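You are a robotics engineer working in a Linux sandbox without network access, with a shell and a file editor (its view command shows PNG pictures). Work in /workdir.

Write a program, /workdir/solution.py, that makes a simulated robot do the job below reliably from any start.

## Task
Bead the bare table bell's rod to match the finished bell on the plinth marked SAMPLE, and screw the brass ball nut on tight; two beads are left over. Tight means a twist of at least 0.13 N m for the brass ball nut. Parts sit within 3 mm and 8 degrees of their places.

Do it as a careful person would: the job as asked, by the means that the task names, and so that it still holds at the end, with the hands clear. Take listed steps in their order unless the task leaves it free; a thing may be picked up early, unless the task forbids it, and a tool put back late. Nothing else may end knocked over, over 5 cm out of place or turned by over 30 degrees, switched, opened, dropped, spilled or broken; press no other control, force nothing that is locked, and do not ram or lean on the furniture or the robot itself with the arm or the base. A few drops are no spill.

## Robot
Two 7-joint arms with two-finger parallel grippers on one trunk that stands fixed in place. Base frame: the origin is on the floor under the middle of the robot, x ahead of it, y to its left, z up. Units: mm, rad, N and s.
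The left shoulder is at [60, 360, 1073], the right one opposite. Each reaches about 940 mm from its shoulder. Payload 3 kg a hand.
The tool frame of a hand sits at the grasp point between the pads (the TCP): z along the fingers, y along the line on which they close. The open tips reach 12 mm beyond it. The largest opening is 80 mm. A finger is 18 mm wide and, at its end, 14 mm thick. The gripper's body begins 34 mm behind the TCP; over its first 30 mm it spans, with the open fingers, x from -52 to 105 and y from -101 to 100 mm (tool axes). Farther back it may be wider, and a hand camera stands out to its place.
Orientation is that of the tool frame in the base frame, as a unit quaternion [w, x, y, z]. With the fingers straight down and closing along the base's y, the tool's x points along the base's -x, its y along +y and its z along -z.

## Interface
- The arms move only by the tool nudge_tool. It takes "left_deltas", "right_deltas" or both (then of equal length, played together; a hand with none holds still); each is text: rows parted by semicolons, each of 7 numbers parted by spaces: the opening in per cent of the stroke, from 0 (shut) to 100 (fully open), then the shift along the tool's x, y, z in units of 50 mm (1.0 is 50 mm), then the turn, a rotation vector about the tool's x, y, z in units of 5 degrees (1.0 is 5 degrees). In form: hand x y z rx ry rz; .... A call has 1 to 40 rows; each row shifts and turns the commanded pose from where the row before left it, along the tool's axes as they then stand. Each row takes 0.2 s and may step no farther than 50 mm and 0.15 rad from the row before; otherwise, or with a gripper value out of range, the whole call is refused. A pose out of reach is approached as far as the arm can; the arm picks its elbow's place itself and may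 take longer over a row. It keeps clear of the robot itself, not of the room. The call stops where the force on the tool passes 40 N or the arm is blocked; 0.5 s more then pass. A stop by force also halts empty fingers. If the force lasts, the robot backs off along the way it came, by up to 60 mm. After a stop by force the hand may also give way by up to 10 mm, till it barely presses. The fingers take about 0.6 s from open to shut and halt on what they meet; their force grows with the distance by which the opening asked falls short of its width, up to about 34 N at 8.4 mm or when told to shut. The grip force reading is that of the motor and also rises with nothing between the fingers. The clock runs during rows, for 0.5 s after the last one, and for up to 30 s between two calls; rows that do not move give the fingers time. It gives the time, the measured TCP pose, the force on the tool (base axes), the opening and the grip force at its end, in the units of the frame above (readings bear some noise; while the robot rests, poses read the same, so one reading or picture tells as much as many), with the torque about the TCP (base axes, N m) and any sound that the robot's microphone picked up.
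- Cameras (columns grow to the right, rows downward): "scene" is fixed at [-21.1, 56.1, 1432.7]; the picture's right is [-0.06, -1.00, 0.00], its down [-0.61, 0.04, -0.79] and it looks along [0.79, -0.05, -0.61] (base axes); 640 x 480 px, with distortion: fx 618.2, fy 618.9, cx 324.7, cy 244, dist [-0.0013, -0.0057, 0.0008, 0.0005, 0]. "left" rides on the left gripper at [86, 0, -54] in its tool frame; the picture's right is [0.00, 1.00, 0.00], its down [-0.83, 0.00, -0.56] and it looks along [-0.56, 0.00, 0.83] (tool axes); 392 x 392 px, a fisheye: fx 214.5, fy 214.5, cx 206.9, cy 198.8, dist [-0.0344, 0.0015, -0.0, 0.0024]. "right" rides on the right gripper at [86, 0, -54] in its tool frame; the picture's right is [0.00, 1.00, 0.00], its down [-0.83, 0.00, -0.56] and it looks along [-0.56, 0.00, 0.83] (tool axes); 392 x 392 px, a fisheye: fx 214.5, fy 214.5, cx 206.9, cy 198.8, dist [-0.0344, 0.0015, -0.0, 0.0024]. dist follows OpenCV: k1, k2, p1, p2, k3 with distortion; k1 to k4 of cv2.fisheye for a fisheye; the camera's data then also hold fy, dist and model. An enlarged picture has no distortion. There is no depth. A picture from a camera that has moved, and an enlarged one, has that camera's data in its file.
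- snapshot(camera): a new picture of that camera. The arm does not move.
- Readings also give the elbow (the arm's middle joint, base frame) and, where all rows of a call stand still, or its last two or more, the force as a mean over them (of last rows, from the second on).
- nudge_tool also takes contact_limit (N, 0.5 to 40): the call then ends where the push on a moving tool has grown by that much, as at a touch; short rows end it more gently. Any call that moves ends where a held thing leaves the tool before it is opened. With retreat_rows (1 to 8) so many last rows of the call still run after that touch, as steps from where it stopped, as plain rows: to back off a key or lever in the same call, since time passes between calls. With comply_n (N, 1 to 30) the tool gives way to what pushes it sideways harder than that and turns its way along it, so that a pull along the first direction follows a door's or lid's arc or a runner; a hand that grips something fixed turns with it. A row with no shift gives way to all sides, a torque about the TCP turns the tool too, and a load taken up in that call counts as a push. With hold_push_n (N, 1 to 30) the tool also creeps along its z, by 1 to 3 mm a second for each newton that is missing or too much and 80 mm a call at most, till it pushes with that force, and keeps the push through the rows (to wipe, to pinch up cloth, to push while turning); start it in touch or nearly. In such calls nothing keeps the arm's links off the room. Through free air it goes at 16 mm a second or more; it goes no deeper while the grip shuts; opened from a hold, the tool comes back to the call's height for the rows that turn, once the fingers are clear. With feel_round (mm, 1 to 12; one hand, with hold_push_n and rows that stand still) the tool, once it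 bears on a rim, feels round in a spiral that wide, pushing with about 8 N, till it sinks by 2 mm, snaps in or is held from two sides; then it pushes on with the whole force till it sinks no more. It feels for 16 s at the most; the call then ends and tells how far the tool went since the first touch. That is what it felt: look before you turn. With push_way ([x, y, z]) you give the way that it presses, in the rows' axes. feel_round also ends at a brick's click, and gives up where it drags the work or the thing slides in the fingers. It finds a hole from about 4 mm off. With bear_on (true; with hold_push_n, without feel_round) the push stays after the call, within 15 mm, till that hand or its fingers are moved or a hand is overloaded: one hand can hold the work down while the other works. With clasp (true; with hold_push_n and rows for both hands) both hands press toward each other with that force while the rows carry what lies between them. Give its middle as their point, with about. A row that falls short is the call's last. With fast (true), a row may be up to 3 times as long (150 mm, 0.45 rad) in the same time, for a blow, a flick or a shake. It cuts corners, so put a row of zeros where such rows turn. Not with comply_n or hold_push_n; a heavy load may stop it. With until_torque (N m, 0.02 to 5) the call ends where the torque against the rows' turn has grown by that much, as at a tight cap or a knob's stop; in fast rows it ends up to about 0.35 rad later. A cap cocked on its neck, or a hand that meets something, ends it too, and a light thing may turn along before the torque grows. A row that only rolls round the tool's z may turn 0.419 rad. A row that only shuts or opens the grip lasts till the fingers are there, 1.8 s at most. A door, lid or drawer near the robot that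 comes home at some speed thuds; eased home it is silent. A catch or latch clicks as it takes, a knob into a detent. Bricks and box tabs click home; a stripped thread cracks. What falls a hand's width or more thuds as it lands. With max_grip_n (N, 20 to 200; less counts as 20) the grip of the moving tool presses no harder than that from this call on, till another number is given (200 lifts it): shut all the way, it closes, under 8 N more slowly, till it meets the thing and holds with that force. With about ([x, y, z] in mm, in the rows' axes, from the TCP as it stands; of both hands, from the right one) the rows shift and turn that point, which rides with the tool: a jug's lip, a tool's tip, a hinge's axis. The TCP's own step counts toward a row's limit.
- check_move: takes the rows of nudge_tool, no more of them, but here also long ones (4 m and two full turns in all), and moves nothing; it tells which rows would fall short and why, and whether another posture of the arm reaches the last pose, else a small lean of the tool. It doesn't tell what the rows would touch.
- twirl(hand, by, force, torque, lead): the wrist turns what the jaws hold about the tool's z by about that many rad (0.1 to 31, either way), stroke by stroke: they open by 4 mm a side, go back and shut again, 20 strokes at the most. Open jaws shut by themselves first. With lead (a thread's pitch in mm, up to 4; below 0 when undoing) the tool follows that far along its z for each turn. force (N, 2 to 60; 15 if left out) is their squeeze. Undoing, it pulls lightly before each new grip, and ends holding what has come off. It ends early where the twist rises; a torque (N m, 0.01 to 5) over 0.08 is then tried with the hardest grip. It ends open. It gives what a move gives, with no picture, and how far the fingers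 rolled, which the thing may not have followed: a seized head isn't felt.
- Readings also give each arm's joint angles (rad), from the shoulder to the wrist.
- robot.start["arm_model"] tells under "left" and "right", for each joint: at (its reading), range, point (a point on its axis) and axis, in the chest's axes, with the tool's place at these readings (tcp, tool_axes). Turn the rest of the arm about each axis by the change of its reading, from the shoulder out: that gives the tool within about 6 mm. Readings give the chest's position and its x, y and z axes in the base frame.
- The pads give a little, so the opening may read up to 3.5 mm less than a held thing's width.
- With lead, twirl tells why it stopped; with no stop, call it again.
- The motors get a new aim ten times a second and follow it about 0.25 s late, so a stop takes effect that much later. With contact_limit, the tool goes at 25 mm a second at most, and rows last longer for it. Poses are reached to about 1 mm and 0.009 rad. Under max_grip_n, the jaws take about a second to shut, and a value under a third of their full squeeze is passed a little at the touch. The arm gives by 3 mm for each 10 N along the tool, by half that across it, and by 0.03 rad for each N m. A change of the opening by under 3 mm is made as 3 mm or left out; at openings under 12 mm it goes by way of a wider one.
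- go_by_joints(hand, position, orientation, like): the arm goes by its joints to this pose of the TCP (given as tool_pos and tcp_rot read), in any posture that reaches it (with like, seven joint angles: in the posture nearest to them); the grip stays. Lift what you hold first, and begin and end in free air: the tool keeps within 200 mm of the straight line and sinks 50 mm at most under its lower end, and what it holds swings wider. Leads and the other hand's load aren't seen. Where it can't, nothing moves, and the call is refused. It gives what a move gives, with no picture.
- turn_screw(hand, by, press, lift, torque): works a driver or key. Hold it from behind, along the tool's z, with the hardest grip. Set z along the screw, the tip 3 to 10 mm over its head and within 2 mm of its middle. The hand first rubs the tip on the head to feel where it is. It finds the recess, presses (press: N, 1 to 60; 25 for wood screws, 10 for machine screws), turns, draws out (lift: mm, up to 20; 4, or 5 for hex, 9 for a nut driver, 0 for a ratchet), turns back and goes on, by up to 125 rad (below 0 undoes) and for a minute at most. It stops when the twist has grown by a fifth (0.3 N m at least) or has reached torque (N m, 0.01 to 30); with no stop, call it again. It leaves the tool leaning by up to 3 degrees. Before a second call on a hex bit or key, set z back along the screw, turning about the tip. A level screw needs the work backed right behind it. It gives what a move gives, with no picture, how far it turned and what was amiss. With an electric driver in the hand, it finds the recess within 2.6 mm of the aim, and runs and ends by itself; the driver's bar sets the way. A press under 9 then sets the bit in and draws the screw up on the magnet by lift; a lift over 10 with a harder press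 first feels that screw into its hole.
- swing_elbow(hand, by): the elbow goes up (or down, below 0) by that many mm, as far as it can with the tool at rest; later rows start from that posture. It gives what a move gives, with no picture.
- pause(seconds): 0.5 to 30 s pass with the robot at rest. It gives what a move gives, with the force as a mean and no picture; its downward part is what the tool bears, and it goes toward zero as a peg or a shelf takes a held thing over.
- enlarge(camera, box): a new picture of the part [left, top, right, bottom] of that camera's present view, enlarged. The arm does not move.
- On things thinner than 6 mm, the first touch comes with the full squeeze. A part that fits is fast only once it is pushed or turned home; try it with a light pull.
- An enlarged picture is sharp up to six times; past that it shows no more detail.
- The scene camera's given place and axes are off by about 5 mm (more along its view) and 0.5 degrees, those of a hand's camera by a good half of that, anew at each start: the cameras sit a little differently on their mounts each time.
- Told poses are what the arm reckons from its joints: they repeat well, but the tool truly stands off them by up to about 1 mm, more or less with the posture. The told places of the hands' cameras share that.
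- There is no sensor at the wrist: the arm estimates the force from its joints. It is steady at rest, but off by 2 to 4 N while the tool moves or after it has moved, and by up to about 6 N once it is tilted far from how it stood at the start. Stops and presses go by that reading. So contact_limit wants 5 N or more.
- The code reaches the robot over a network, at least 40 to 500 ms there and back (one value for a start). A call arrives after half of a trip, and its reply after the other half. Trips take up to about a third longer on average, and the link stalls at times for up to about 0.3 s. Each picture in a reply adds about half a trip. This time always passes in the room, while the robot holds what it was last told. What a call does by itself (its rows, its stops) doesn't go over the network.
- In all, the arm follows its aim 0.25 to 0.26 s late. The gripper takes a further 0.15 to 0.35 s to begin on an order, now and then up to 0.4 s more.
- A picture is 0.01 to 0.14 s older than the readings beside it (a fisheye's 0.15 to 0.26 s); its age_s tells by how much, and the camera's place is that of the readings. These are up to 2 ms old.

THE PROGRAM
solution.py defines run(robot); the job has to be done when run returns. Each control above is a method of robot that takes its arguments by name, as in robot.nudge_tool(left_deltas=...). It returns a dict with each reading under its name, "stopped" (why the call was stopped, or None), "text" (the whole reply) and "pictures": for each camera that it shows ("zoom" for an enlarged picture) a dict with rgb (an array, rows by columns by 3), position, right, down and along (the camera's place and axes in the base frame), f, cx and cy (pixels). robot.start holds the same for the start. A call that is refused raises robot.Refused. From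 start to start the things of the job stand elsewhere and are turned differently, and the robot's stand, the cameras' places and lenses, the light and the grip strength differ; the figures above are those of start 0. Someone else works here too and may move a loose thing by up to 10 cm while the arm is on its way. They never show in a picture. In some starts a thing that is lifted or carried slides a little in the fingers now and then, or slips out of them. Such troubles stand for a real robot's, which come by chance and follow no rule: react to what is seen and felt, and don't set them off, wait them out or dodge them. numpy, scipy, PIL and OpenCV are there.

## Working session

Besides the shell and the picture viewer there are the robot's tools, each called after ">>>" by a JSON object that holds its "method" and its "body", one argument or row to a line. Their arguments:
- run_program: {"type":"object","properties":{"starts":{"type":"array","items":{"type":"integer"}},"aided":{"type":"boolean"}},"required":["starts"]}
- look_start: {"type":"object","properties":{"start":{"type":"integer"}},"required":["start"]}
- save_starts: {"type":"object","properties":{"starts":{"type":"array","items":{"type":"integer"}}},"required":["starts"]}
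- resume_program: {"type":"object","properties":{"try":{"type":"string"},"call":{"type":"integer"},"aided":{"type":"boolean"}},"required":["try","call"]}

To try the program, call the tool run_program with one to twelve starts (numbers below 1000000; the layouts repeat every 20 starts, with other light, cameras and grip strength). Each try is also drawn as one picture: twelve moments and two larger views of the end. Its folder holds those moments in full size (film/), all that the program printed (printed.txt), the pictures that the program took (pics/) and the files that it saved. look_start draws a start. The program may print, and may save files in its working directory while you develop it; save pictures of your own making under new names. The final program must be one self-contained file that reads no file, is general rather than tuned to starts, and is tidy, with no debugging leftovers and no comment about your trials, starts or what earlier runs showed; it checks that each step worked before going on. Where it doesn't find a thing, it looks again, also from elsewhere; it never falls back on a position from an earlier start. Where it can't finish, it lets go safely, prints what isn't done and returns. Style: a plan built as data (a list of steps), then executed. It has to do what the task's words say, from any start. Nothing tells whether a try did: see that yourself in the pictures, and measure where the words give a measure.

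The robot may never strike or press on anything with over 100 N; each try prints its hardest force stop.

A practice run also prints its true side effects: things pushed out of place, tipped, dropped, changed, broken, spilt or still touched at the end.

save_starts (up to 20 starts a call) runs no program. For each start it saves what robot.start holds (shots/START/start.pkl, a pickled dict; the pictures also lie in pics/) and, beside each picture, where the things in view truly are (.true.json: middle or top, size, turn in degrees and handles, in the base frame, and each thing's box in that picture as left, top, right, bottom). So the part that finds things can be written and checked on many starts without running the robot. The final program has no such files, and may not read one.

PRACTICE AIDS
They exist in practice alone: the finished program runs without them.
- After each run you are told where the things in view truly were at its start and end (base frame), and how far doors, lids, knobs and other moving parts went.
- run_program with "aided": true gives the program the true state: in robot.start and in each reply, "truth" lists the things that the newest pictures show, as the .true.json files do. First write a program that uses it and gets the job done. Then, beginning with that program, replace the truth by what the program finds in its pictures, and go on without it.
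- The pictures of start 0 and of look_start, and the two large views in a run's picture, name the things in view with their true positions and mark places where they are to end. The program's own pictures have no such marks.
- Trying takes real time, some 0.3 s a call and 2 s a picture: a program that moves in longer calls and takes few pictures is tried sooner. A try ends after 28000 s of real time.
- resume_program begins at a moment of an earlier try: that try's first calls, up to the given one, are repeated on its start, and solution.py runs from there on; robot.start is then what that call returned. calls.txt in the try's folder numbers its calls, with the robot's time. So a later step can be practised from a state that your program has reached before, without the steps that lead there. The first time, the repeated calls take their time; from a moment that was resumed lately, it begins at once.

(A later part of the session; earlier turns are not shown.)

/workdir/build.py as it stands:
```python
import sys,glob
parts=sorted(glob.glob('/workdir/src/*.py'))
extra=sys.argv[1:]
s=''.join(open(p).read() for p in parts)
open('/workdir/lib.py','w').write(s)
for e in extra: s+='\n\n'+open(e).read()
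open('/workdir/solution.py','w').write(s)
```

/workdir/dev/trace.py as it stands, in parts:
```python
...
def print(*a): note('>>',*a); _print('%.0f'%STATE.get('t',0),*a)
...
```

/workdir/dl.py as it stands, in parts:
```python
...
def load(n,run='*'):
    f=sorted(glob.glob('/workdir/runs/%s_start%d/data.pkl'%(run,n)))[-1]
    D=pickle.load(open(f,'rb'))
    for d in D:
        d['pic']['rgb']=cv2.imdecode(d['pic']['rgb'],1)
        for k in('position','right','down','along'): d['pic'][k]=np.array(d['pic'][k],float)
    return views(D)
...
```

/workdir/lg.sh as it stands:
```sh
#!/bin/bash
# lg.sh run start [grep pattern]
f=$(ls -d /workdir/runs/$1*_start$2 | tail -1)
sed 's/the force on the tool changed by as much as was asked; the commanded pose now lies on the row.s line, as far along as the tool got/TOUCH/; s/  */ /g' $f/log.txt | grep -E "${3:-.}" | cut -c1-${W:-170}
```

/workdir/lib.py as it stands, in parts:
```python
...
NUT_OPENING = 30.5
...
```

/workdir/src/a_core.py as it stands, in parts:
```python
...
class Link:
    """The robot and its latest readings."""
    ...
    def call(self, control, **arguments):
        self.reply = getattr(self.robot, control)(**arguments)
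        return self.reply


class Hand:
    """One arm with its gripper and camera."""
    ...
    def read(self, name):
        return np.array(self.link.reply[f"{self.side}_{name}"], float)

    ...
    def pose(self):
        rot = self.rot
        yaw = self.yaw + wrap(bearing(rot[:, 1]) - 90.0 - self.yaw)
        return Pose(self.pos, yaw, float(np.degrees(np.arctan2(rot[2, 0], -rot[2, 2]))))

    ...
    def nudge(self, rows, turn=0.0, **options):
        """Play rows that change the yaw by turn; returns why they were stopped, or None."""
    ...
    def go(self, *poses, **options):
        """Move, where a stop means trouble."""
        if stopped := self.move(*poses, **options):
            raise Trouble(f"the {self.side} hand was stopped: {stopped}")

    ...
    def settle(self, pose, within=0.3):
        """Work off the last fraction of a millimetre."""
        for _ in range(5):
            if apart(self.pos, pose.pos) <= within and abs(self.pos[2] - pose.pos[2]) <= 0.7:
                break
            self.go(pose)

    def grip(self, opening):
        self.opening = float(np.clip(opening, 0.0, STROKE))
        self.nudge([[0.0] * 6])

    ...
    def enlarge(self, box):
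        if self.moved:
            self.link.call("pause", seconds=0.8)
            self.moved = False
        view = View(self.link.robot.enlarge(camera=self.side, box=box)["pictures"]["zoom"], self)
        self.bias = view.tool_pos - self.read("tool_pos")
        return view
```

>>> {"method": "run_program", "body": {
  "starts": [6,7,0,4,8,9],
  "aided": true
}}

```text
start 6: the program ran to its end; ended at 963 s after 638 calls; force stops 0; side effects: none; picture: runs/024_start6/film.png
truly, at the start (base frame, mm): bare table bell middle [513.0, -175.0, 835.0], turned -169.0 degrees; brass collar middle [474.0, -97.0, 765.0], turned 70.0 degrees; large red bead middle [633.0, 150.0, 771.0], turned -148.0 degrees; white disc bead middle [493.0, 113.0, 765.0], turned 111.0 degrees; teal faceted bead middle [687.0, 12.0, 770.0], turned -98.0 degrees; white disc bead middle [564.0, -101.0, 765.0], turned -116.0 degrees; small yellow bead middle [473.0, -15.0, 767.0], turned -61.0 degrees; brass ball nut middle [655.0, -178.0, 770.0], turned -91.0 degrees; finished sample bell middle [562.0, -300.0, 868.0], turned -98.0 degrees; purple faceted bead middle [575.0, 49.0, 778.0], turned -90.0 degrees; sample plinth middle [562.0, -300.0, 773.0], turned -98.0 degrees; green bead board middle [575.0, -5.0, 764.0], turned -90.0 degrees; small blue bead middle [521.0, -59.0, 775.0], turned -90.0 degrees; trinket dish middle [755.0, -195.0, 772.0], turned -90.0 degrees; kitchen scale tare button middle [744.0, 25.0, 779.0], slid to -0.0 (shut 0.0, open 2.0)
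truly, at the end (base frame, mm): bare table bell middle [516.0, -174.0, 835.0], turned -178.0 degrees; brass collar middle [516.0, -174.0, 821.0], turned 58.0 degrees; large red bead middle [516.0, -174.0, 837.0], turned -63.0 degrees; white disc bead middle [516.0, -174.0, 853.0], turned -170.0 degrees; teal faceted bead middle [516.0, -174.0, 868.0], turned -17.0 degrees; white disc bead middle [516.0, -174.0, 883.0], turned -139.0 degrees; small yellow bead middle [516.0, -174.0, 895.0], turned 1.0 degrees; brass ball nut middle [516.0, -174.0, 913.0], turned 87.0 degrees; finished sample bell middle [562.0, -300.0, 868.0], turned -98.0 degrees; sample plinth middle [562.0, -300.0, 773.0], turned -98.0 degrees
truly, parts that move: kitchen scale tare button slides from 0 (shut) to 2 (open) mm: -0 at the start, -0 to -0 on the way, -0 at the end
71 The sample has, from the bottom: brass collar, red bead, white disc, teal bead, white disc, yellow bead
963 The bell is beaded and its nut is tight.

start 7: the program ran to its end; ended at 1560 s after 817 calls; force stops 0; side effects: none; picture: runs/024_start7/film.png
truly, at the start (base frame, mm): bare table bell middle [546.0, -99.0, 835.0], turned 83.0 degrees; brass collar middle [504.0, 223.0, 765.0], turned 47.0 degrees; large red bead middle [561.0, 211.0, 771.0], turned 63.0 degrees; white disc bead middle [507.0, 161.0, 765.0], turned -53.0 degrees; teal faceted bead middle [643.0, 63.0, 770.0], turned 127.0 degrees; white disc bead middle [593.0, -24.0, 773.0], turned -124.0 degrees; small yellow bead middle [420.0, 63.0, 767.0], turned -115.0 degrees; brass ball nut middle [617.0, 183.0, 770.0], turned 74.0 degrees; finished sample bell middle [558.0, -237.0, 868.0], turned -81.0 degrees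; purple faceted bead middle [525.0, 99.0, 778.0], turned -90.0 degrees; sample plinth middle [558.0, -237.0, 773.0], turned -81.0 degrees; kitchen scale tare button middle [694.0, 75.0, 779.0], slid to -0.0 (shut 0.0, open 2.0); gift tag middle [730.0, -262.0, 760.0], turned 0.0 degrees; trinket dish middle [705.0, -145.0, 772.0], turned -90.0 degrees; green bead board middle [525.0, 45.0, 764.0], turned -90.0 degrees; kitchen scale middle [780.0, 130.0, 769.0], turned -90.0 degrees
truly, at the end (base frame, mm): bare table bell middle [548.0, -97.0, 835.0], turned 57.0 degrees; brass collar middle [548.0, -97.0, 821.0], turned 143.0 degrees; large red bead middle [548.0, -97.0, 837.0], turned 128.0 degrees; white disc bead middle [548.0, -97.0, 883.0], turned 33.0 degrees; teal faceted bead middle [548.0, -98.0, 868.0], turned -162.0 degrees; white disc bead middle [548.0, -97.0, 853.0], turned -172.0 degrees; small yellow bead middle [548.0, -98.0, 895.0], turned -61.0 degrees; brass ball nut middle [548.0, -97.0, 913.0], turned -101.0 degrees; finished sample bell middle [558.0, -237.0, 868.0], turned -81.0 degrees; magnifying glass middle [745.0, -700.0, 959.0], turned -86.0 degrees
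truly, parts that move: kitchen scale tare button slides from 0 (shut) to 2 (open) mm: -0 at the start, -0 to -0 on the way, -0 at the end
112 The sample has, from the bottom: brass collar, red bead, white disc, teal bead, white disc, yellow bead
234 thread bead 1: the brass collar is no longer where it was
1560 The bell is beaded and its nut is tight.

start 0: the program ran to its end; ended at 1095 s after 709 calls; force stops 0; side effects: none; picture: runs/024_start0/film.png
truly, at the start (base frame, mm): bare table bell middle [611.0, -156.0, 835.0], turned -92.0 degrees; brass collar middle [630.0, 15.0, 773.0], turned 30.0 degrees; large red bead middle [717.0, 90.0, 779.0], turned 21.0 degrees; white disc bead middle [525.0, 36.0, 765.0], turned -93.0 degrees; teal faceted bead middle [683.0, 36.0, 778.0], turned 32.0 degrees; white disc bead middle [716.0, -9.0, 773.0], turned -52.0 degrees; small yellow bead middle [513.0, -56.0, 767.0], turned -92.0 degrees; brass ball nut middle [533.0, -98.0, 770.0], turned 69.0 degrees; finished sample bell middle [599.0, -291.0, 868.0], turned -74.0 degrees; sample plinth middle [599.0, -291.0, 773.0], turned -74.0 degrees; small blue bead middle [580.0, -38.0, 775.0], turned -90.0 degrees; purple faceted bead middle [635.0, 69.0, 778.0], turned -90.0 degrees; green bead board middle [635.0, 15.0, 764.0], turned -90.0 degrees; trinket dish middle [805.0, -195.0, 772.0], turned -90.0 degrees; kitchen scale tare button middle [794.0, 25.0, 779.0], slid to -0.0 (shut 0.0, open 2.0)
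truly, at the end (base frame, mm): bare table bell middle [613.0, -150.0, 835.0], turned -114.0 degrees; brass collar middle [613.0, -150.0, 821.0], turned 107.0 degrees; large red bead middle [613.0, -150.0, 837.0], turned -5.0 degrees; white disc bead middle [613.0, -150.0, 853.0], turned -29.0 degrees; teal faceted bead middle [613.0, -150.0, 868.0], turned 118.0 degrees; white disc bead middle [613.0, -150.0, 883.0], turned 33.0 degrees; small yellow bead middle [613.0, -150.0, 895.0], turned -11.0 degrees; brass ball nut middle [613.0, -150.0, 913.0], turned -69.0 degrees; finished sample bell middle [599.0, -291.0, 868.0], turned -74.0 degrees; sample plinth middle [599.0, -291.0, 773.0], turned -74.0 degrees
truly, parts that move: kitchen scale tare button slides from 0 (shut) to 2 (open) mm: -0 at the start, -0 to -0 on the way, -0 at the end
72 The sample has, from the bottom: brass collar, red bead, white disc, teal bead, white disc, yellow bead
1095 The bell is beaded and its nut is tight.

start 4: the program ran to its end; ended at 1035 s after 689 calls; force stops 0; side effects: none; picture: runs/024_start4/film.png
truly, at the start (base frame, mm): bare table bell middle [624.0, -191.0, 835.0], turned 142.0 degrees; brass collar middle [527.0, -12.0, 773.0], turned 38.0 degrees; large red bead middle [596.0, 139.0, 771.0], turned -132.0 degrees; white disc bead middle [542.0, 136.0, 765.0], turned -58.0 degrees; teal faceted bead middle [686.0, 20.0, 770.0], turned -89.0 degrees; white disc bead middle [646.0, -42.0, 773.0], turned 66.0 degrees; small yellow bead middle [465.0, -39.0, 767.0], turned 160.0 degrees; brass ball nut middle [504.0, -246.0, 770.0], turned 0.0 degrees; finished sample bell middle [626.0, -307.0, 868.0], turned -93.0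 degrees; sample plinth middle [626.0, -307.0, 773.0], turned -93.0 degrees; small blue bead middle [521.0, -59.0, 775.0], turned -90.0 degrees; purple faceted bead middle [575.0, 49.0, 778.0], turned -90.0 degrees; kitchen scale tare button middle [744.0, 25.0, 779.0], slid to -0.0 (shut 0.0, open 2.0); kitchen scale middle [830.0, 80.0, 769.0], turned -90.0 degrees; green bead board middle [575.0, -5.0, 764.0], turned -90.0 degrees; trinket dish middle [755.0, -195.0, 772.0], turned -90.0 degrees
truly, at the end (base frame, mm): bare table bell middle [624.0, -187.0, 835.0], turned 97.0 degrees; brass collar middle [624.0, -187.0, 821.0], turned 86.0 degrees; large red bead middle [624.0, -187.0, 837.0], turned -94.0 degrees; white disc bead middle [624.0, -187.0, 883.0], turned -23.0 degrees; teal faceted bead middle [624.0, -187.0, 868.0], turned -46.0 degrees; white disc bead middle [624.0, -187.0, 853.0], turned 119.0 degrees; small yellow bead middle [624.0, -187.0, 895.0], turned -163.0 degrees; brass ball nut middle [624.0, -187.0, 913.0], turned 113.0 degrees; finished sample bell middle [626.0, -307.0, 868.0], turned -93.0 degrees; sample plinth middle [626.0, -307.0, 773.0], turned -93.0 degrees
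truly, parts that move: kitchen scale tare button slides from 0 (shut) to 2 (open) mm: -0 at the start, -0 to -0 on the way, -0 at the end
73 The sample has, from the bottom: brass collar, red bead, white disc, teal bead, white disc, yellow bead
1035 The bell is beaded and its nut is tight.

start 8: the program ran to its end; ended at 1300 s after 782 calls; force stops 0; side effects: none; picture: runs/024_start8/film.png
truly, at the start (base frame, mm): bare table bell middle [593.0, -219.0, 835.0], turned -67.0 degrees; brass collar middle [521.0, -79.0, 765.0], turned -149.0 degrees; large red bead middle [707.0, 106.0, 771.0], turned 4.0 degrees; white disc bead middle [551.0, -13.0, 773.0], turned 158.0 degrees; teal faceted bead middle [719.0, -82.0, 770.0], turned -50.0 degrees; white disc bead middle [685.0, -136.0, 773.0], turned -54.0 degrees; small yellow bead middle [589.0, -38.0, 775.0], turned -161.0 degrees; brass ball nut middle [738.0, 12.0, 770.0], turned 13.0 degrees; finished sample bell middle [656.0, -356.0, 868.0], turned -91.0 degrees; small blue bead middle [571.0, -109.0, 775.0], turned -90.0 degrees; sample plinth middle [656.0, -356.0, 773.0], turned -91.0 degrees; purple faceted bead middle [625.0, -1.0, 778.0], turned -90.0 degrees; green bead board middle [625.0, -55.0, 764.0], turned -90.0 degrees; kitchen scale tare button middle [794.0, -25.0, 779.0], slid to -0.0 (shut 0.0, open 2.0); trinket dish middle [805.0, -245.0, 772.0], turned -90.0 degrees
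truly, at the end (base frame, mm): bare table bell middle [596.0, -216.0, 835.0], turned -98.0 degrees; brass collar middle [595.0, -216.0, 821.0], turned -112.0 degrees; large red bead middle [595.0, -216.0, 837.0], turned 53.0 degrees; white disc bead middle [596.0, -216.0, 853.0], turned -141.0 degrees; teal faceted bead middle [596.0, -216.0, 868.0], turned -18.0 degrees; white disc bead middle [596.0, -216.0, 883.0], turned -16.0 degrees; small yellow bead middle [595.0, -216.0, 895.0], turned -95.0 degrees; brass ball nut middle [596.0, -216.0, 913.0], turned -155.0 degrees; finished sample bell middle [656.0, -356.0, 868.0], turned -91.0 degrees; sample plinth middle [656.0, -356.0, 773.0], turned -91.0 degrees
truly, parts that move: kitchen scale tare button slides from 0 (shut) to 2 (open) mm: -0 at the start, -0 to -0 on the way, -0 at the end
81 The sample has, from the bottom: brass collar, red bead, white disc, teal bead, white disc, yellow bead
251 thread bead 2: the red bead is no longer where it was
1300 The bell is beaded and its nut is tight.

start 9: the program ran to its end; ended at 1139 s after 693 calls; force stops 0; side effects: none; picture: runs/024_start9/film.png
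truly, at the start (base frame, mm): bare table bell middle [589.0, -61.0, 835.0], turned -89.0 degrees; brass collar middle [474.0, 89.0, 765.0], turned 116.0 degrees; large red bead middle [580.0, 245.0, 771.0], turned 6.0 degrees; white disc bead middle [540.0, 213.0, 765.0], turned 86.0 degrees; teal faceted bead middle [627.0, 115.0, 778.0], turned 136.0 degrees; white disc bead middle [640.0, 55.0, 773.0], turned 149.0 degrees; small yellow bead middle [521.0, 95.0, 775.0], turned -90.0 degrees; brass ball nut middle [478.0, -47.0, 770.0], turned -119.0 degrees; finished sample bell middle [572.0, -181.0, 868.0], turned -115.0 degrees; sample plinth middle [572.0, -181.0, 773.0], turned -115.0 degrees; small blue bead middle [521.0, 41.0, 775.0], turned -90.0 degrees; trinket dish middle [755.0, -95.0, 772.0], turned -90.0 degrees; purple faceted bead middle [575.0, 149.0, 778.0], turned -90.0 degrees; green bead board middle [575.0, 95.0, 764.0], turned -90.0 degrees; trinket dish middle [755.0, 25.0, 772.0], turned -90.0 degrees; gift tag middle [780.0, -212.0, 760.0], turned 0.0 degrees
truly, at the end (base frame, mm): bare table bell middle [591.0, -61.0, 835.0], turned -99.0 degrees; brass collar middle [590.0, -61.0, 821.0], turned -174.0 degrees; large red bead middle [590.0, -61.0, 837.0], turned 44.0 degrees; white disc bead middle [590.0, -61.0, 883.0], turned 146.0 degrees; teal faceted bead middle [590.0, -61.0, 868.0], turned -133.0 degrees; white disc bead middle [590.0, -61.0, 853.0], turned -88.0 degrees; small yellow bead middle [590.0, -61.0, 895.0], turned -3.0 degrees; brass ball nut middle [591.0, -61.0, 913.0], turned 108.0 degrees
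truly, parts that move: kitchen scale tare button slides from 0 (shut) to 2 (open) mm: -0 at the start, -0 to -0 on the way, -0 at the end
84 The sample has, from the bottom: brass collar, red bead, white disc, teal bead, white disc, yellow bead
1139 The bell is beaded and its nut is tight.
```

```bash
cd /workdir; W=200 ./lg.sh 024 4 . | sed -n '/== start the nut/,$p' | grep -v "bell_peaks\|sight_parts"
```

```text
 602.5 #120 == start the nut
 618.3 #126 fit <look_at ball nut c[ 503.46 -245.04 768.26] a[-0. 0. 1.] lean0 e0.90 h0.00 
 618.3 #126 first_in_reach <pick [10.09, P([ 503.46 -245.04 773.5 ] y-23 t0), 31.90] 
 630.4 #127 refine <pick ball nut c[ 503.46 -245.05 769.02] a[-0. -0. 1.] lean0 e0.60 h0.00 
 635.5 #128 refine <pick ball nut c[ 503.46 -245.05 768.81] a[-0. 0. 1.] lean0 e0.58 h0.00 
 637.0 #128 shut right 20.6 33.0 [ 503.1 -245.2 773.38]
 638.4 #129 in_fingers <pick ball nut c[-0.34 -0.16 4.58] a[-0. 0.01 -1. ] lean1 e0.91 h0.00 
 641.1 #129 free_arc <nut_arc [26.87, 156.87] 
 654.3 #132 refine <find_rod rod c[ 624.66 -188.39 910.68] a[ 0. -0. 1.] lean0 e0.86 h0.00 
 654.3 #132 find_rod <sight_rod [ 624.66 -188.39 910.68] 
 654.3 #132 in_fingers <offer ball nut c[-0.35 -0.14 4.49] a[-0. 0.01 -1. ] lean1 e0.82 h0.00 
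 659.1 #132 STOP nudge_tool stopped in row 8 (right hand): TOUCH [625.7, -188.2, 921.3] [380.6, 519.8, 1079.2] [1.0, -1.3, 0.6] [0.6, -0.5, 0.2]
 659.1 #132 offer <start_nut 2.74 (20.5s)
 659.1 #132 free_arc <nut_arc [26.91, 156.91] 
 675.2 #134 refine <on_rod ball nut c[ 625.08 -187.7 916.25] a[0. 0. 1.] lean0 e0.89 h0.00 
 675.2 #134 == run the nut down
 675.2 #134 free_arc <nut_arc [21.96, 156.96] 
 682.2 #134 shut right 20.4 33.3 [ 625.45 -187.88 920.07]
 696.0 #134 shut right 20.9 33.3 [ 625.45 -187.98 921.27]
 711.4 #134 shut right 20.4 32.9 [ 625.15 -187.38 919.97]
 723.4 #134 shut right 20.8 33.3 [ 625.25 -187.98 919.77]
 735.8 #134 shut right 20.4 32.9 [ 625.45 -187.78 919.37]
 749.4 #134 shut right 20.8 32.6 [ 624.25 -187.78 919.17]
 761.3 #134 shut right 20.4 33.0 [ 625.25 -187.38 918.67]
 775.7 #134 shut right 20.6 32.6 [ 625.25 -187.48 918.27]
 787.9 #134 shut right 20.4 32.6 [ 625.25 -187.68 918.47]
 801.5 #134 shut right 20.6 33.3 [ 625.05 -187.78 918.07]
 813.6 #134 shut right 20.4 33.3 [ 625.35 -187.58 917.27]
 825.5 #134 shut right 20.6 33.8 [ 624.75 -188.08 916.87]
 837.7 #134 shut right 20.4 32.6 [ 625.35 -187.88 917.07]
 849.6 #134 shut right 20.8 33.0 [ 624.95 -187.18 916.97]
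 854.8 #134 == tighten the nut
 874.5 #142 find_bells <read_overview [[ 625.29 -186.4 760. ], [ 625.58 -305.29 786. ]] 
 886.7 #142 first_in_reach <hold_bell [P([ 625.08 -162.7 1015. ] y90 t77), P([ 625.08 -162.7 811. ] y90 t77), P([ 625.08 -183.7 811. ] y90 t77)] 
 906.8 #142 shut left 45.7 32.8 [ 624.19 -183.9 810.37]
 918.8 #144 refine <on_rod ball nut c[ 623.74 -186.87 911.89] a[ 0. -0. 1.] lean0 e0.82 h0.00 
 937.6 #144 twirl None [623.7, -187.2, 916.1] 32.8 [0.24, -0.01, 0.08] [0.9, -0.8, 0.4] ['fingers rolled: 0.995']
 946.5 #144 twirl None [624.1, -187.2, 916.3] 32.8 [0.21, 0.12, 0.09] [1.5, -0.8, 0.3] ['fingers rolled: 0.995']
 957.1 #144 twirl None [623.9, -187.0, 916.5] 32.8 [0.13, 0.16, 0.09] [2.1, -0.1, 1.3] ['fingers rolled: 0.995']
 974.5 #144 twirl the twist at the wrist rose to the torque asked for [623.5, -186.8, 916.6] 33.5 [0.29, -0.07, 0.09] [0.5, -1.1, -0.2] ['fingers rolled: 0.471']
 989.7 #144 twirl the twist at the wrist rose to the torque asked for [623.9, -186.5, 917.0] 32.9 [0.23, -0.06, -0.01] [0.4, -1.3, -0.5] ['fingers rolled: 0.035']
1004.9 #144 == compare the bell with the sample
1015.4 #146 refine <on_rod ball nut c[ 623.96 -186.25 911.68] a[-0. 0. 1.] lean0 e0.85 h0.00 
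1030.6 #149 read_beads <read_bell [[brass collar, red bead, white disc, teal bead, white disc, yellow bead], 0.49] 
1030.6 #149 == take the hands away
1034.9 #149 >> The bell is beaded and its nut is tight.
```

View /workdir/runs/024_start4/film.png

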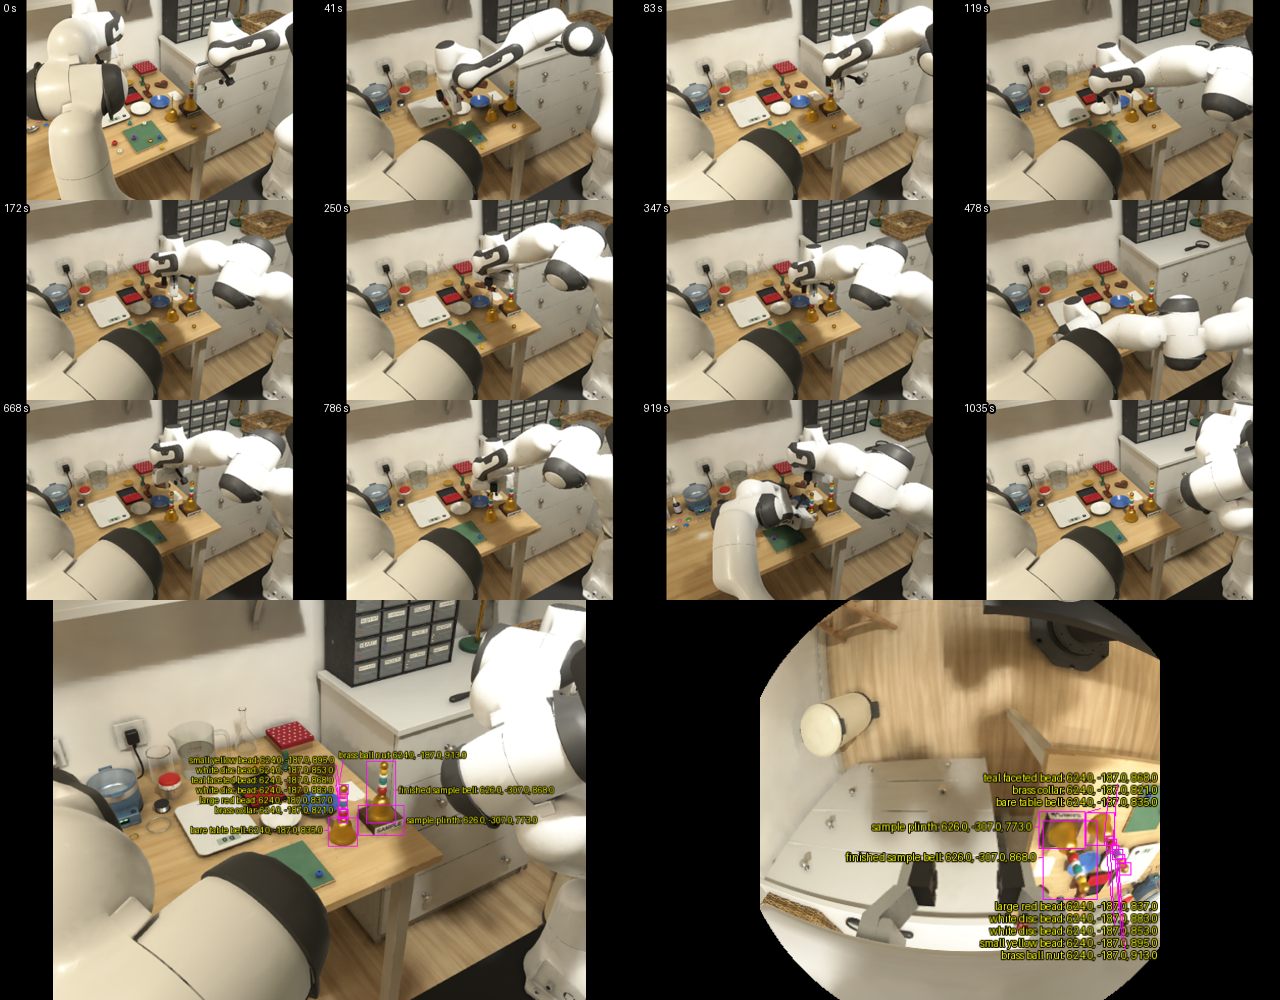

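```bash
cd /workdir && for n in 6 7 0 8 9; do echo "--- $n"; W=190 ./lg.sh 024 $n 'twirl|shut left|hold_bell|STOP|>>|SOUND' | sed 's/the twist at the wrist rose to the torque asked for/TWIST/' ; done; cat > t_bell.py <<'E'
import pickle,glob,sys
for n in sys.argv[2:]:
    D=pickle.load(open(glob.glob('runs/%s_start%s/data.pkl'%(sys.argv[1],n))[0],'rb')); last=None; out=[]
    for i,d in enumerate(D):
        for t in d['truth'] or []:
            if t['name']=='bare table bell':
                s=(t['centre'][0],t['centre'][1],[v for k,v in t.items() if 'turn' in k or 'yaw' in k][0])
                if s!=last: out.append('%d:%s(%d,%d,%d)'%(i,d['tag'][:6],*s)); last=s
    print(n,' '.join(out))
E
python3 t_bell.py 024 0 4 8
```

```text
--- 6
 71.0 #18 >> The sample has, from the bottom: brass collar, red bead, white disc, teal bead, white disc, yellow bead
 656.6 #132 STOP nudge_tool stopped in row 8 (right hand): TOUCH [514.3, -176.2, 921.0] [379.9, 519.7, 1079.1] [0.3, -1.6, -1.3] [0.5, -0.8, 0.5]
 827.5 #142 first_in_reach <hold_bell [P([ 506.94 -152.14 1015. ] y110 t77), P([ 506.94 -152.14 811. ] y110 t77), P([ 514.12 -171.87 811. ] y110 t77)] 
 846.2 #142 shut left 45.0 33.2 [ 514.8 -172.03 810.96]
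 872.9 #144 twirl None [515.9, -175.3, 916.9] 32.5 [-0.15, -0.01, 0.06] [0.1, 0.1, 0.7] ['fingers rolled: 0.995']
 886.0 #144 twirl None [516.1, -174.8, 917.0] 32.5 [0.06, -0.09, 0.03] [-0.2, -0.4, -1.2] ['fingers rolled: 0.995']
 903.2 #144 twirl TWIST [515.9, -174.2, 917.0] 33.5 [-0.02, 0.0, -0.04] [0.4, -1.0, -0.3] ['fingers rolled: 0.611']
 916.8 #144 twirl TWIST [515.9, -175.1, 916.9] 32.5 [-0.12, -0.05, 0.1] [0.3, 0.5, 0.6] ['fingers rolled: 0.017']
 962.6 #149 >> The bell is beaded and its nut is tight.
--- 7
 111.5 #21 >> The sample has, from the bottom: brass collar, red bead, white disc, teal bead, white disc, yellow bead
 234.4 #43 >> thread bead 1: the brass collar is no longer where it was
1064.5 #173 shut left 20.5 37.3 [616.36 182.84 773.66]
1196.9 #189 STOP nudge_tool stopped in row 8 (right hand): TOUCH [546.0, -99.6, 921.3] [379.5, 519.2, 1080.1] [-0.4, -0.2, -0.3] [0.2, -0.1, -1.2]
1394.8 #199 first_in_reach <hold_bell [P([ 545.28 -73.68 1015. ] y95 t77), P([545.28 -73.68 811. ] y95 t77), P([547.11 -94.6 811. ] y95 t77)] 
1416.6 #199 shut left 44.7 36.3 [546.94 -94.49 811.54]
1449.9 #201 twirl None [547.5, -98.4, 917.3] 32.6 [0.04, -0.12, -0.04] [-1.3, -0.6, -1.1] ['fingers rolled: 0.995']
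1459.5 #201 twirl None [547.8, -97.8, 917.1] 32.8 [-0.06, -0.17, -0.1] [-1.5, 0.2, -1.2] ['fingers rolled: 0.995']
1470.2 #201 twirl None [547.7, -97.8, 917.1] 32.8 [-0.11, 0.01, -0.11] [-0.4, 0.1, -0.1] ['fingers rolled: 0.995']
1486.1 #201 twirl TWIST [547.9, -98.2, 917.3] 33.0 [0.04, -0.11, -0.11] [-1.8, -0.2, 0.5] ['fingers rolled: 0.035']
1500.7 #201 twirl TWIST [547.9, -98.1, 917.4] 33.7 [0.04, -0.09, -0.12] [-1.3, -0.3, -0.6] ['fingers rolled: 0.035']
1560.2 #206 >> The bell is beaded and its nut is tight.
--- 0
 72.3 #18 >> The sample has, from the bottom: brass collar, red bead, white disc, teal bead, white disc, yellow bead
 252.2 #56 shut left 24.1 34.1 [715.96 89.17 781.83]
 443.9 #87 STOP nudge_tool stopped in row 4 (right hand): TOUCH [611.5, -155.3, 915.0] [379.6, 519.9, 1079.6] [-1.8, -0.1, 2.8] [-1.5, 0.0, 1.6]
 778.2 #147 STOP nudge_tool stopped in row 8 (right hand): TOUCH [611.6, -154.6, 921.0] [379.6, 519.9, 1079.6] [-1.4, -2.2, 1.3] [-1.7, -0.7, -0.7]
 950.4 #157 first_in_reach <hold_bell [P([ 615.41 -127.22 1015. ] y85 t77), P([ 615.41 -127.22 811. ] y85 t77), P([ 613.58 -148.14 811. ] y85 t77)] 
 969.0 #157 shut left 45.2 34.0 [ 613.34 -148. 811.05]
 999.9 #159 twirl None [612.8, -150.7, 917.2] 32.6 [0.24, -0.27, -0.11] [-0.8, -1.7, 0.6] ['fingers rolled: 0.995']
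1010.9 #159 twirl None [612.3, -150.6, 917.4] 32.6 [0.18, -0.14, -0.11] [-1.0, -1.3, 1.5] ['fingers rolled: 0.995']
1031.1 #159 twirl TWIST [612.8, -149.9, 916.5] 32.6 [0.31, -0.37, 0.01] [-3.7, -1.4, 2.9] ['fingers rolled: 0.785']
1046.3 #159 twirl TWIST [612.8, -150.0, 916.8] 33.7 [0.19, -0.04, -0.11] [-0.3, -1.7, 0.0] ['fingers rolled: 0.227']
1095.0 #164 >> The bell is beaded and its nut is tight.
--- 8
 81.0 #18 >> The sample has, from the bottom: brass collar, red bead, white disc, teal bead, white disc, yellow bead
 251.4 #49 >> thread bead 2: the red bead is no longer where it was
 338.0 #65 shut left 24.1 44.1 [628.49 163.25 773.96]
 869.7 #152 shut left 20.2 43.9 [738.91 11.58 773.49]
 976.5 #168 STOP nudge_tool stopped in row 8 (right hand): TOUCH [593.1, -217.6, 921.4] [381.2, 521.1, 1079.4] [-1.1, -0.7, 1.4] [0.4, 0.6, 0.3]
1154.8 #178 first_in_reach <hold_bell [P([ 599.48 -192.3 1015. ] y80 t77), P([ 599.48 -192.3 811. ] y80 t77), P([ 595.83 -212.98 811. ] y80 t77)] 
1174.0 #178 shut left 45.8 44.5 [ 595.7 -213.73 809.85]
1202.5 #180 twirl None [595.5, -216.5, 917.3] 32.4 [0.06, -0.09, -0.11] [0.2, 0.9, -1.6] ['fingers rolled: 0.995']
1211.7 #180 twirl None [595.3, -216.6, 916.1] 32.2 [-0.06, -0.07, -0.09] [-0.1, 0.2, 0.2] ['fingers rolled: 0.995']
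1234.5 #180 twirl TWIST [596.9, -215.8, 916.2] 32.4 [0.02, -0.11, -0.05] [-0.6, -0.7, -0.6] ['fingers rolled: 0.698']
1250.7 #180 twirl TWIST [596.0, -216.3, 916.8] 32.4 [-0.13, -0.29, -0.14] [-1.6, 1.0, -0.1] ['fingers rolled: 0.035']
1299.6 #185 >> The bell is beaded and its nut is tight.
--- 9
 83.8 #18 >> The sample has, from the bottom: brass collar, red bead, white disc, teal bead, white disc, yellow bead
 271.9 #56 shut left 23.8 44.2 [580.26 243.97 773.93]
 808.4 #147 STOP nudge_tool stopped in row 8 (right hand): TOUCH [589.1, -61.6, 921.4] [381.6, 520.9, 1078.5] [-1.8, -0.4, 0.7] [0.7, 1.7, -0.8]
 994.2 #157 first_in_reach <hold_bell [P([ 590.21 -35.69 1015. ] y90 t77), P([590.21 -35.69 811. ] y90 t77), P([590.21 -56.69 811. ] y90 t77)] 
1012.8 #157 shut left 44.8 44.1 [589.88 -56.55 810.83]
1041.5 #159 twirl None [590.2, -60.2, 917.3] 32.6 [0.18, -0.01, -0.09] [-0.2, -1.6, 0.3] ['fingers rolled: 0.995']
1052.5 #159 twirl None [590.6, -60.3, 916.7] 32.4 [0.01, -0.01, -0.13] [0.5, 0.2, 0.8] ['fingers rolled: 0.995']
1070.5 #159 twirl TWIST [590.3, -61.1, 916.8] 32.8 [0.1, -0.03, -0.11] [-0.1, -0.9, -0.5] ['fingers rolled: 0.785']
1087.5 #159 twirl TWIST [590.4, -60.7, 917.7] 32.8 [-0.01, -0.16, -0.15] [-0.7, 0.5, 0.2] ['fingers rolled: 0.035']
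1138.7 #164 >> The bell is beaded and its nut is tight.
0 0:place_(611,-156,-92) 87:thread(611,-155,-92) 88:on_rod(610,-155,-92) 147:on_rod(613,-152,-101) 149:survey(613,-151,-115) 159:on_rod(613,-150,-114)
4 0:place_(624,-191,142) 57:thread(624,-190,142) 87:thread(625,-190,142) 102:thread(625,-189,142) 132:on_rod(625,-189,141) 134:survey(626,-188,95) 142:on_rod(624,-188,96) 144:on_rod(624,-187,97)
8 0:place_(593,-219,-67) 81:thread(593,-218,-67) 168:on_rod(595,-218,-73) 170:survey(595,-217,-99) 180:on_rod(596,-216,-98)
```

```bash
cd /workdir && grep -n twirl runs/024_start4/calls.txt | cut -c1-150; for n in 6 7 0 4 8 9; do ./lg.sh 024 $n 'shut right' | head -1; done; cat runs/017_start3[14]/printed.txt | head -8 | cut -c1-200; python3 - <<'E'
import pickle
D=pickle.load(open('/workdir/runs/024_start4/data.pkl','rb')); print(D[143]['truth'][:2])
E
```

```text
645:645 937.6 s twirl
647:647 946.5 s twirl
651:651 957.1 s twirl
653:653 974.5 s twirl
657:657 989.7 s twirl
 144.3 #38 shut right 20.8 33.3 [474.17 -98.99 773.22]
 435.5 #83 shut right 20.7 37.5 [550.1 155.95 773.63]
 148.7 #38 shut right 20.7 34.0 [630.05 15.91 781.08]
 148.4 #38 shut right 20.5 33.0 [526.74 -10.87 781.84]
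 146.4 #32 shut right 20.5 44.8 [520.94 -77.84 773.58]
 166.6 #38 shut right 20.6 44.0 [475.26 89.49 774.51]
grip 20.4
grip 20.5
grip 18.6
grip 18.3
[{'name': 'bare table bell', 'centre': [624.0, -188.0, 835.0], 'size': [76.0, 76.0, 151.0], 'yaw': 96.0, 'tilt': 0, 'foot_top_z': [760.0, 911.0]}, {'name': 'brass collar', 'centre': [624.0, -188.0, 821.0], 'size': [22.0, 22.0, 10.0], 'yaw': 85.0, 'tilt': 0, 'foot_top_z': [816.0, 826.0]}]
```

```bash
cd /workdir && cat > dev/torq.py <<'E'
def run(robot):
    link=Link(robot); R=Hand(link,'right'); L=Hand(link,'left'); R.yaw=90; R.yaw=R.pose.yaw; R.opening=NUT_OPENING
    def rel():
        z=robot.enlarge(camera='right',box=[100,60,310,270]); T={t['name']:t['yaw'] for t in z['truth']}
        return T.get('brass ball nut'),T.get('bare table bell')
    def mz(n=6):
        r=[link.call('pause',seconds=1.0) for _ in range(n)]
        a=np.array([[x['left_wrist_torque'][2],x['right_wrist_torque'][2]] for x in r]); return '%s sd %s'%(a.mean(0).round(3),a.std(0).round(3))
    print('open',mz(),rel(),R.pose)
    R.grip(0); print('shut',mz(),rel(),R.read('finger_force'))
    for k in range(14):
        R.nudge([[0,0,0,0,0,1.5]]*2,-3); print(round(R.pose.yaw,1),mz(),rel())
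    R.grip(NUT_OPENING); print('open',mz(),rel())
E
python3 build.py dev/torq.py
```

```text
(no output)
```

>>> {"method": "resume_program", "body": {
  "try": "024_start4",
  "call": 657,
  "aided": true
}}

```text
start 4: the program crashed; ended at 990 s after 0 calls; force stops 0; side effects: bell is still touched; picture: runs/025_start4/film.png
truly, at the start (base frame, mm): bare table bell middle [624.0, -191.0, 835.0], turned 142.0 degrees; brass collar middle [527.0, -12.0, 773.0], turned 38.0 degrees; large red bead middle [596.0, 139.0, 771.0], turned -132.0 degrees; white disc bead middle [542.0, 136.0, 765.0], turned -58.0 degrees; teal faceted bead middle [686.0, 20.0, 770.0], turned -89.0 degrees; white disc bead middle [646.0, -42.0, 773.0], turned 66.0 degrees; small yellow bead middle [465.0, -39.0, 767.0], turned 160.0 degrees; brass ball nut middle [504.0, -246.0, 770.0], turned 0.0 degrees; finished sample bell middle [626.0, -307.0, 868.0], turned -93.0 degrees; sample plinth middle [626.0, -307.0, 773.0], turned -93.0 degrees; small blue bead middle [521.0, -59.0, 775.0], turned -90.0 degrees; purple faceted bead middle [575.0, 49.0, 778.0], turned -90.0 degrees; kitchen scale tare button middle [744.0, 25.0, 779.0], slid to -0.0 (shut 0.0, open 2.0); kitchen scale middle [830.0, 80.0, 769.0], turned -90.0 degrees; green bead board middle [575.0, -5.0, 764.0], turned -90.0 degrees; trinket dish middle [755.0, -195.0, 772.0], turned -90.0 degrees
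truly, at the end (base frame, mm): bare table bell middle [624.0, -187.0, 835.0], turned 97.0 degrees; brass collar middle [624.0, -187.0, 821.0], turned 86.0 degrees; large red bead middle [624.0, -187.0, 837.0], turned -94.0 degrees; white disc bead middle [624.0, -187.0, 883.0], turned -23.0 degrees; teal faceted bead middle [624.0, -187.0, 868.0], turned -46.0 degrees; white disc bead middle [624.0, -187.0, 853.0], turned 119.0 degrees; small yellow bead middle [624.0, -187.0, 895.0], turned -163.0 degrees; brass ball nut middle [624.0, -187.0, 913.0], turned 113.0 degrees; sample plinth middle [626.0, -307.0, 773.0], turned -93.0 degrees; finished sample bell middle [626.0, -307.0, 868.0], turned -93.0 degrees; trinket dish middle [755.0, -195.0, 772.0], turned -90.0 degrees; small blue bead middle [521.0, -59.0, 775.0], turned -90.0 degrees; trinket dish middle [755.0, -75.0, 772.0], turned -90.0 degrees; green bead board middle [575.0, -5.0, 764.0], turned -90.0 degrees; gift tag middle [780.0, -312.0, 760.0], turned 0.0 degrees; purple faceted bead middle [575.0, 49.0, 778.0], turned -90.0 degrees
truly, parts that move: kitchen scale tare button slides from 0 (shut) to 2 (open) mm: -0 at the start, -0 to -0 on the way, -0 at the end
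Traceback (most recent call last):
  File "solution.py", line 1460, in run
    link=Link(robot); R=Hand(link,'right'); L=Hand(link,'left'); R.yaw=90; R.yaw=R.pose.yaw; R.opening=NUT_OPENING
                        ~~~~^^^^^^^^^^^^^^
  File "solution.py", line 125, in __init__
    self.lens = link.robot.start["pictures"][side]
                ~~~~~~~~~~~~~~~~~~~~~~~~~~~~^^^^^^
KeyError: 'right'
```

```bash
cd /workdir && sed -i "s/^    link=Link(robot); R=/    robot.start['pictures']={'left':None,'right':None}\n    link=Link(robot); R=/" dev/torq.py && python3 build.py dev/torq.py
```

```text
(no output)
```

>>> {"method": "resume_program", "body": {
  "try": "024_start4",
  "call": 657,
  "aided": true
}}

```text
start 4: the program ran to its end; ended at 1178 s after 135 calls; force stops 0; side effects: bell is still touched; picture: runs/026_start4/film.png
truly, at the start (base frame, mm): bare table bell middle [624.0, -191.0, 835.0], turned 142.0 degrees; brass collar middle [527.0, -12.0, 773.0], turned 38.0 degrees; large red bead middle [596.0, 139.0, 771.0], turned -132.0 degrees; white disc bead middle [542.0, 136.0, 765.0], turned -58.0 degrees; teal faceted bead middle [686.0, 20.0, 770.0], turned -89.0 degrees; white disc bead middle [646.0, -42.0, 773.0], turned 66.0 degrees; small yellow bead middle [465.0, -39.0, 767.0], turned 160.0 degrees; brass ball nut middle [504.0, -246.0, 770.0], turned 0.0 degrees; finished sample bell middle [626.0, -307.0, 868.0], turned -93.0 degrees; sample plinth middle [626.0, -307.0, 773.0], turned -93.0 degrees; small blue bead middle [521.0, -59.0, 775.0], turned -90.0 degrees; purple faceted bead middle [575.0, 49.0, 778.0], turned -90.0 degrees; kitchen scale tare button middle [744.0, 25.0, 779.0], slid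 to -0.0 (shut 0.0, open 2.0); kitchen scale middle [830.0, 80.0, 769.0], turned -90.0 degrees; green bead board middle [575.0, -5.0, 764.0], turned -90.0 degrees; trinket dish middle [755.0, -195.0, 772.0], turned -90.0 degrees
truly, at the end (base frame, mm): bare table bell middle [624.0, -187.0, 835.0], turned 97.0 degrees; brass collar middle [623.0, -187.0, 821.0], turned 86.0 degrees; large red bead middle [623.0, -187.0, 837.0], turned -94.0 degrees; white disc bead middle [624.0, -187.0, 883.0], turned -24.0 degrees; teal faceted bead middle [624.0, -187.0, 868.0], turned -46.0 degrees; white disc bead middle [624.0, -187.0, 853.0], turned 118.0 degrees; small yellow bead middle [624.0, -187.0, 895.0], turned -165.0 degrees; brass ball nut middle [624.0, -187.0, 913.0], turned 93.0 degrees; sample plinth middle [626.0, -307.0, 773.0], turned -93.0 degrees; finished sample bell middle [626.0, -307.0, 868.0], turned -93.0 degrees; trinket dish middle [755.0, -195.0, 772.0], turned -90.0 degrees; small blue bead middle [521.0, -59.0, 775.0], turned -90.0 degrees; trinket dish middle [755.0, -75.0, 772.0], turned -90.0 degrees; green bead board middle [575.0, -5.0, 764.0], turned -90.0 degrees; gift tag middle [780.0, -312.0, 760.0], turned 0.0 degrees; purple faceted bead middle [575.0, 49.0, 778.0], turned -90.0 degrees
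truly, parts that move: kitchen scale tare button slides from 0 (shut) to 2 (open) mm: -0 at the start, -0 to -0 on the way, -0 at the end
open [ 0.495 -0.012] sd [0.057 0.004] (112.0, 97.0) Pose(pos=array([ 623.6, -186.8,  916.9]), yaw=113.66853962239196, tilt=-0.05891429784127949)
shut [ 0.462 -0.007] sd [0.007 0.005] (112.0, 97.0) 33.5
111.2 [ 0.35  -0.012] sd [0.016 0.011] (110.0, 97.0)
108.3 [ 0.342 -0.045] sd [0.012 0.008] (108.0, 97.0)
105.3 [ 0.347 -0.02 ] sd [0.009 0.008] (108.0, 97.0)
102.1 [ 0.368 -0.043] sd [0.023 0.009] (107.0, 97.0)
99.1 [0.378 0.025] sd [0.02  0.011] (107.0, 97.0)
96.2 [ 0.472 -0.073] sd [0.034 0.026] (107.0, 97.0)
93.1 [0.362 0.04 ] sd [0.013 0.01 ] (107.0, 97.0)
90.4 [0.353 0.08 ] sd [0.019 0.01 ] (106.0, 97.0)
87.1 [0.342 0.133] sd [0.017 0.018] (103.0, 97.0)
84.3 [0.333 0.163] sd [0.021 0.014] (101.0, 97.0)
81.2 [0.272 0.185] sd [0.025 0.033] (99.0, 97.0)
78.6 [0.243 0.183] sd [0.032 0.017] (96.0, 97.0)
75.5 [0.24  0.177] sd [0.036 0.017] (94.0, 97.0)
72.6 [0.245 0.262] sd [0.024 0.029] (92.0, 97.0)
open [0.368 0.148] sd [0.026 0.004] (93.0, 97.0)
```

```bash
cd /workdir && cat > dev/torq.py <<'E'
def run(robot):
    robot.start['pictures']={'left':None,'right':None}
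    link=Link(robot); R=Hand(link,'right'); L=Hand(link,'left'); R.yaw=90; R.yaw=R.pose.yaw; R.opening=NUT_OPENING
    P=R.pose._replace(yaw=118.0,tilt=0.0)
    def rel():
        z=robot.enlarge(camera='right',box=[100,60,310,270]); T={t['name']:t['yaw'] for t in z['truth']}
        return T.get('brass ball nut'),T.get('bare table bell'),T.get('small yellow bead')
    print(rel())
    for T in (.04,.04,.07,.07,.1,.1,.13,.13,.15,.15,.15,.18,.18,.21,.21,.25,.25,.3,.3,.4,.4):
        R.go(P); R.settle(P,.5)
        z=link.call('twirl',hand='right',by=1.0,force=60.0,torque=T,lead=.8)
        print(T,(z['stopped'] or '')[:50],z['fingers rolled'] if 'fingers rolled' in z else [l for l in z['text'].split('\n') if 'roll' in l],[l for l in z['text'].split('\n') if 'sound' in l or 'heard' in l],rel())
    print(z['text'])
E
python3 build.py dev/torq.py
```

```text
(no output)
```

>>> {"method": "resume_program", "body": {
  "try": "024_start4",
  "call": 647,
  "aided": true
}}

```text
start 4: the program ran to its end; ended at 1269 s after 90 calls; force stops 0; side effects: bell is still touched; picture: runs/027_start4/film.png
truly, at the start (base frame, mm): bare table bell middle [624.0, -191.0, 835.0], turned 142.0 degrees; brass collar middle [527.0, -12.0, 773.0], turned 38.0 degrees; large red bead middle [596.0, 139.0, 771.0], turned -132.0 degrees; white disc bead middle [542.0, 136.0, 765.0], turned -58.0 degrees; teal faceted bead middle [686.0, 20.0, 770.0], turned -89.0 degrees; white disc bead middle [646.0, -42.0, 773.0], turned 66.0 degrees; small yellow bead middle [465.0, -39.0, 767.0], turned 160.0 degrees; brass ball nut middle [504.0, -246.0, 770.0], turned 0.0 degrees; finished sample bell middle [626.0, -307.0, 868.0], turned -93.0 degrees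; sample plinth middle [626.0, -307.0, 773.0], turned -93.0 degrees; small blue bead middle [521.0, -59.0, 775.0], turned -90.0 degrees; purple faceted bead middle [575.0, 49.0, 778.0], turned -90.0 degrees; kitchen scale tare button middle [744.0, 25.0, 779.0], slid to -0.0 (shut 0.0, open 2.0); kitchen scale middle [830.0, 80.0, 769.0], turned -90.0 degrees; green bead board middle [575.0, -5.0, 764.0], turned -90.0 degrees; trinket dish middle [755.0, -195.0, 772.0], turned -90.0 degrees
truly, at the end (base frame, mm): bare table bell middle [624.0, -186.0, 835.0], turned 101.0 degrees; brass collar middle [624.0, -186.0, 821.0], turned 91.0 degrees; large red bead middle [624.0, -186.0, 837.0], turned -90.0 degrees; white disc bead middle [624.0, -186.0, 883.0], turned -20.0 degrees; teal faceted bead middle [624.0, -186.0, 868.0], turned -42.0 degrees; white disc bead middle [624.0, -186.0, 853.0], turned 123.0 degrees; small yellow bead middle [624.0, -186.0, 895.0], turned -160.0 degrees; brass ball nut middle [624.0, -186.0, 913.0], turned 90.0 degrees; sample plinth middle [626.0, -307.0, 773.0], turned -93.0 degrees; finished sample bell middle [626.0, -307.0, 868.0], turned -93.0 degrees; trinket dish middle [755.0, -195.0, 772.0], turned -90.0 degrees; small blue bead middle [521.0, -59.0, 775.0], turned -90.0 degrees; trinket dish middle [755.0, -75.0, 772.0], turned -90.0 degrees; green bead board middle [575.0, -5.0, 764.0], turned -90.0 degrees; gift tag middle [780.0, -312.0, 760.0], turned 0.0 degrees; purple faceted bead middle [575.0, 49.0, 778.0], turned -90.0 degrees
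truly, parts that move: kitchen scale tare button slides from 0 (shut) to 2 (open) mm: -0 at the start, -0 to -0 on the way, -0 at the end
4 the twist at the wrist rose to the torque asked fo 0.803 [] (162.0, 96.0, -165.0)
0.04 the twist at the wrist rose to the torque asked fo 0.0 [] (160.0, 96.0, -165.0)
0.07 the twist at the wrist rose to the torque asked fo 0.035 [] (144.0, 96.0, -165.0)
0.07 the twist at the wrist rose to the torque asked fo 0.035 [] (142.0, 96.0, -165.0)
0.1 the twist at the wrist rose to the torque asked fo 0.035 [] (130.0, 96.0, -165.0)
0.1 the twist at the wrist rose to the torque asked fo 0.017 [] (128.0, 96.0, -165.0)
0.13 the twist at the wrist rose to the torque asked fo 0.035 [] (124.0, 97.0, -164.0)
0.13 the twist at the wrist rose to the torque asked fo 0.035 [] (122.0, 97.0, -164.0)
0.15 the twist at the wrist rose to the torque asked fo 0.035 [] (119.0, 97.0, -164.0)
0.15 the twist at the wrist rose to the torque asked fo 0.035 [] (116.0, 97.0, -164.0)
0.15 the twist at the wrist rose to the torque asked fo 0.035 [] (111.0, 97.0, -164.0)
0.18 the twist at the wrist rose to the torque asked fo 0.0 [] (103.0, 99.0, -162.0)
0.18 the twist at the wrist rose to the torque asked fo 0.017 [] (102.0, 101.0, -161.0)
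0.21 the twist at the wrist rose to the torque asked fo 0.035 [] (100.0, 101.0, -160.0)
0.21 the twist at the wrist rose to the torque asked fo 0.157 [] (95.0, 101.0, -160.0)
0.25 the twist at the wrist rose to the torque asked fo 0.035 [] (95.0, 101.0, -160.0)
0.25 the twist at the wrist rose to the torque asked fo 0.035 [] (94.0, 101.0, -160.0)
0.3 the twist at the wrist rose to the torque asked fo 0.785 [] (92.0, 101.0, -160.0)
0.3  0.995 [] (92.0, 101.0, -160.0)
0.4  0.995 [] (91.0, 101.0, -160.0)
0.4  0.995 [] (90.0, 101.0, -160.0)
t: 1269.2
left_tool_pos: [624.3, -183.4, 811.7]
left_tcp_rot: [-0.44, -0.553, 0.553, -0.441]
left_force: [-4.0, 3.9, 4.3]
left_mean force: [-3.24, 3.11, 3.71]
left_wrist_torque: [-0.11, 0.36, 0.32]
left_width: 44.2
left_finger_force: 27.8
left_joint angles: [0.368, 1.063, 0.339, 1.408, 1.696, 0.833, 0.625]
left_elbow: [343.0, 220.8, 1158.9]
right_tool_pos: [623.5, -187.3, 916.1]
right_tcp_rot: [-0.002, -0.514, 0.858, 0.002]
right_force: [0.5, -1.2, 0.6]
right_mean force: [0.47, -1.26, 0.63]
right_wrist_torque: [0.38, 0.08, 0.07]
right_width: 32.8
right_finger_force: 0.0
right_joint angles: [-1.766, -0.75, 1.951, 2.004, 0.846, 1.009, -1.321]
right_elbow: [181.0, -142.1, 1283.1]
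chest position: [-0.1, -0.0, 1073.1]
chest axes: [[1.0, 0.0, 0.0001], [0.0, 1.0, -0.0001], [-0.0001, 0.0001, 1.0]]
fingers rolled: 0.995
strokes: 2
```

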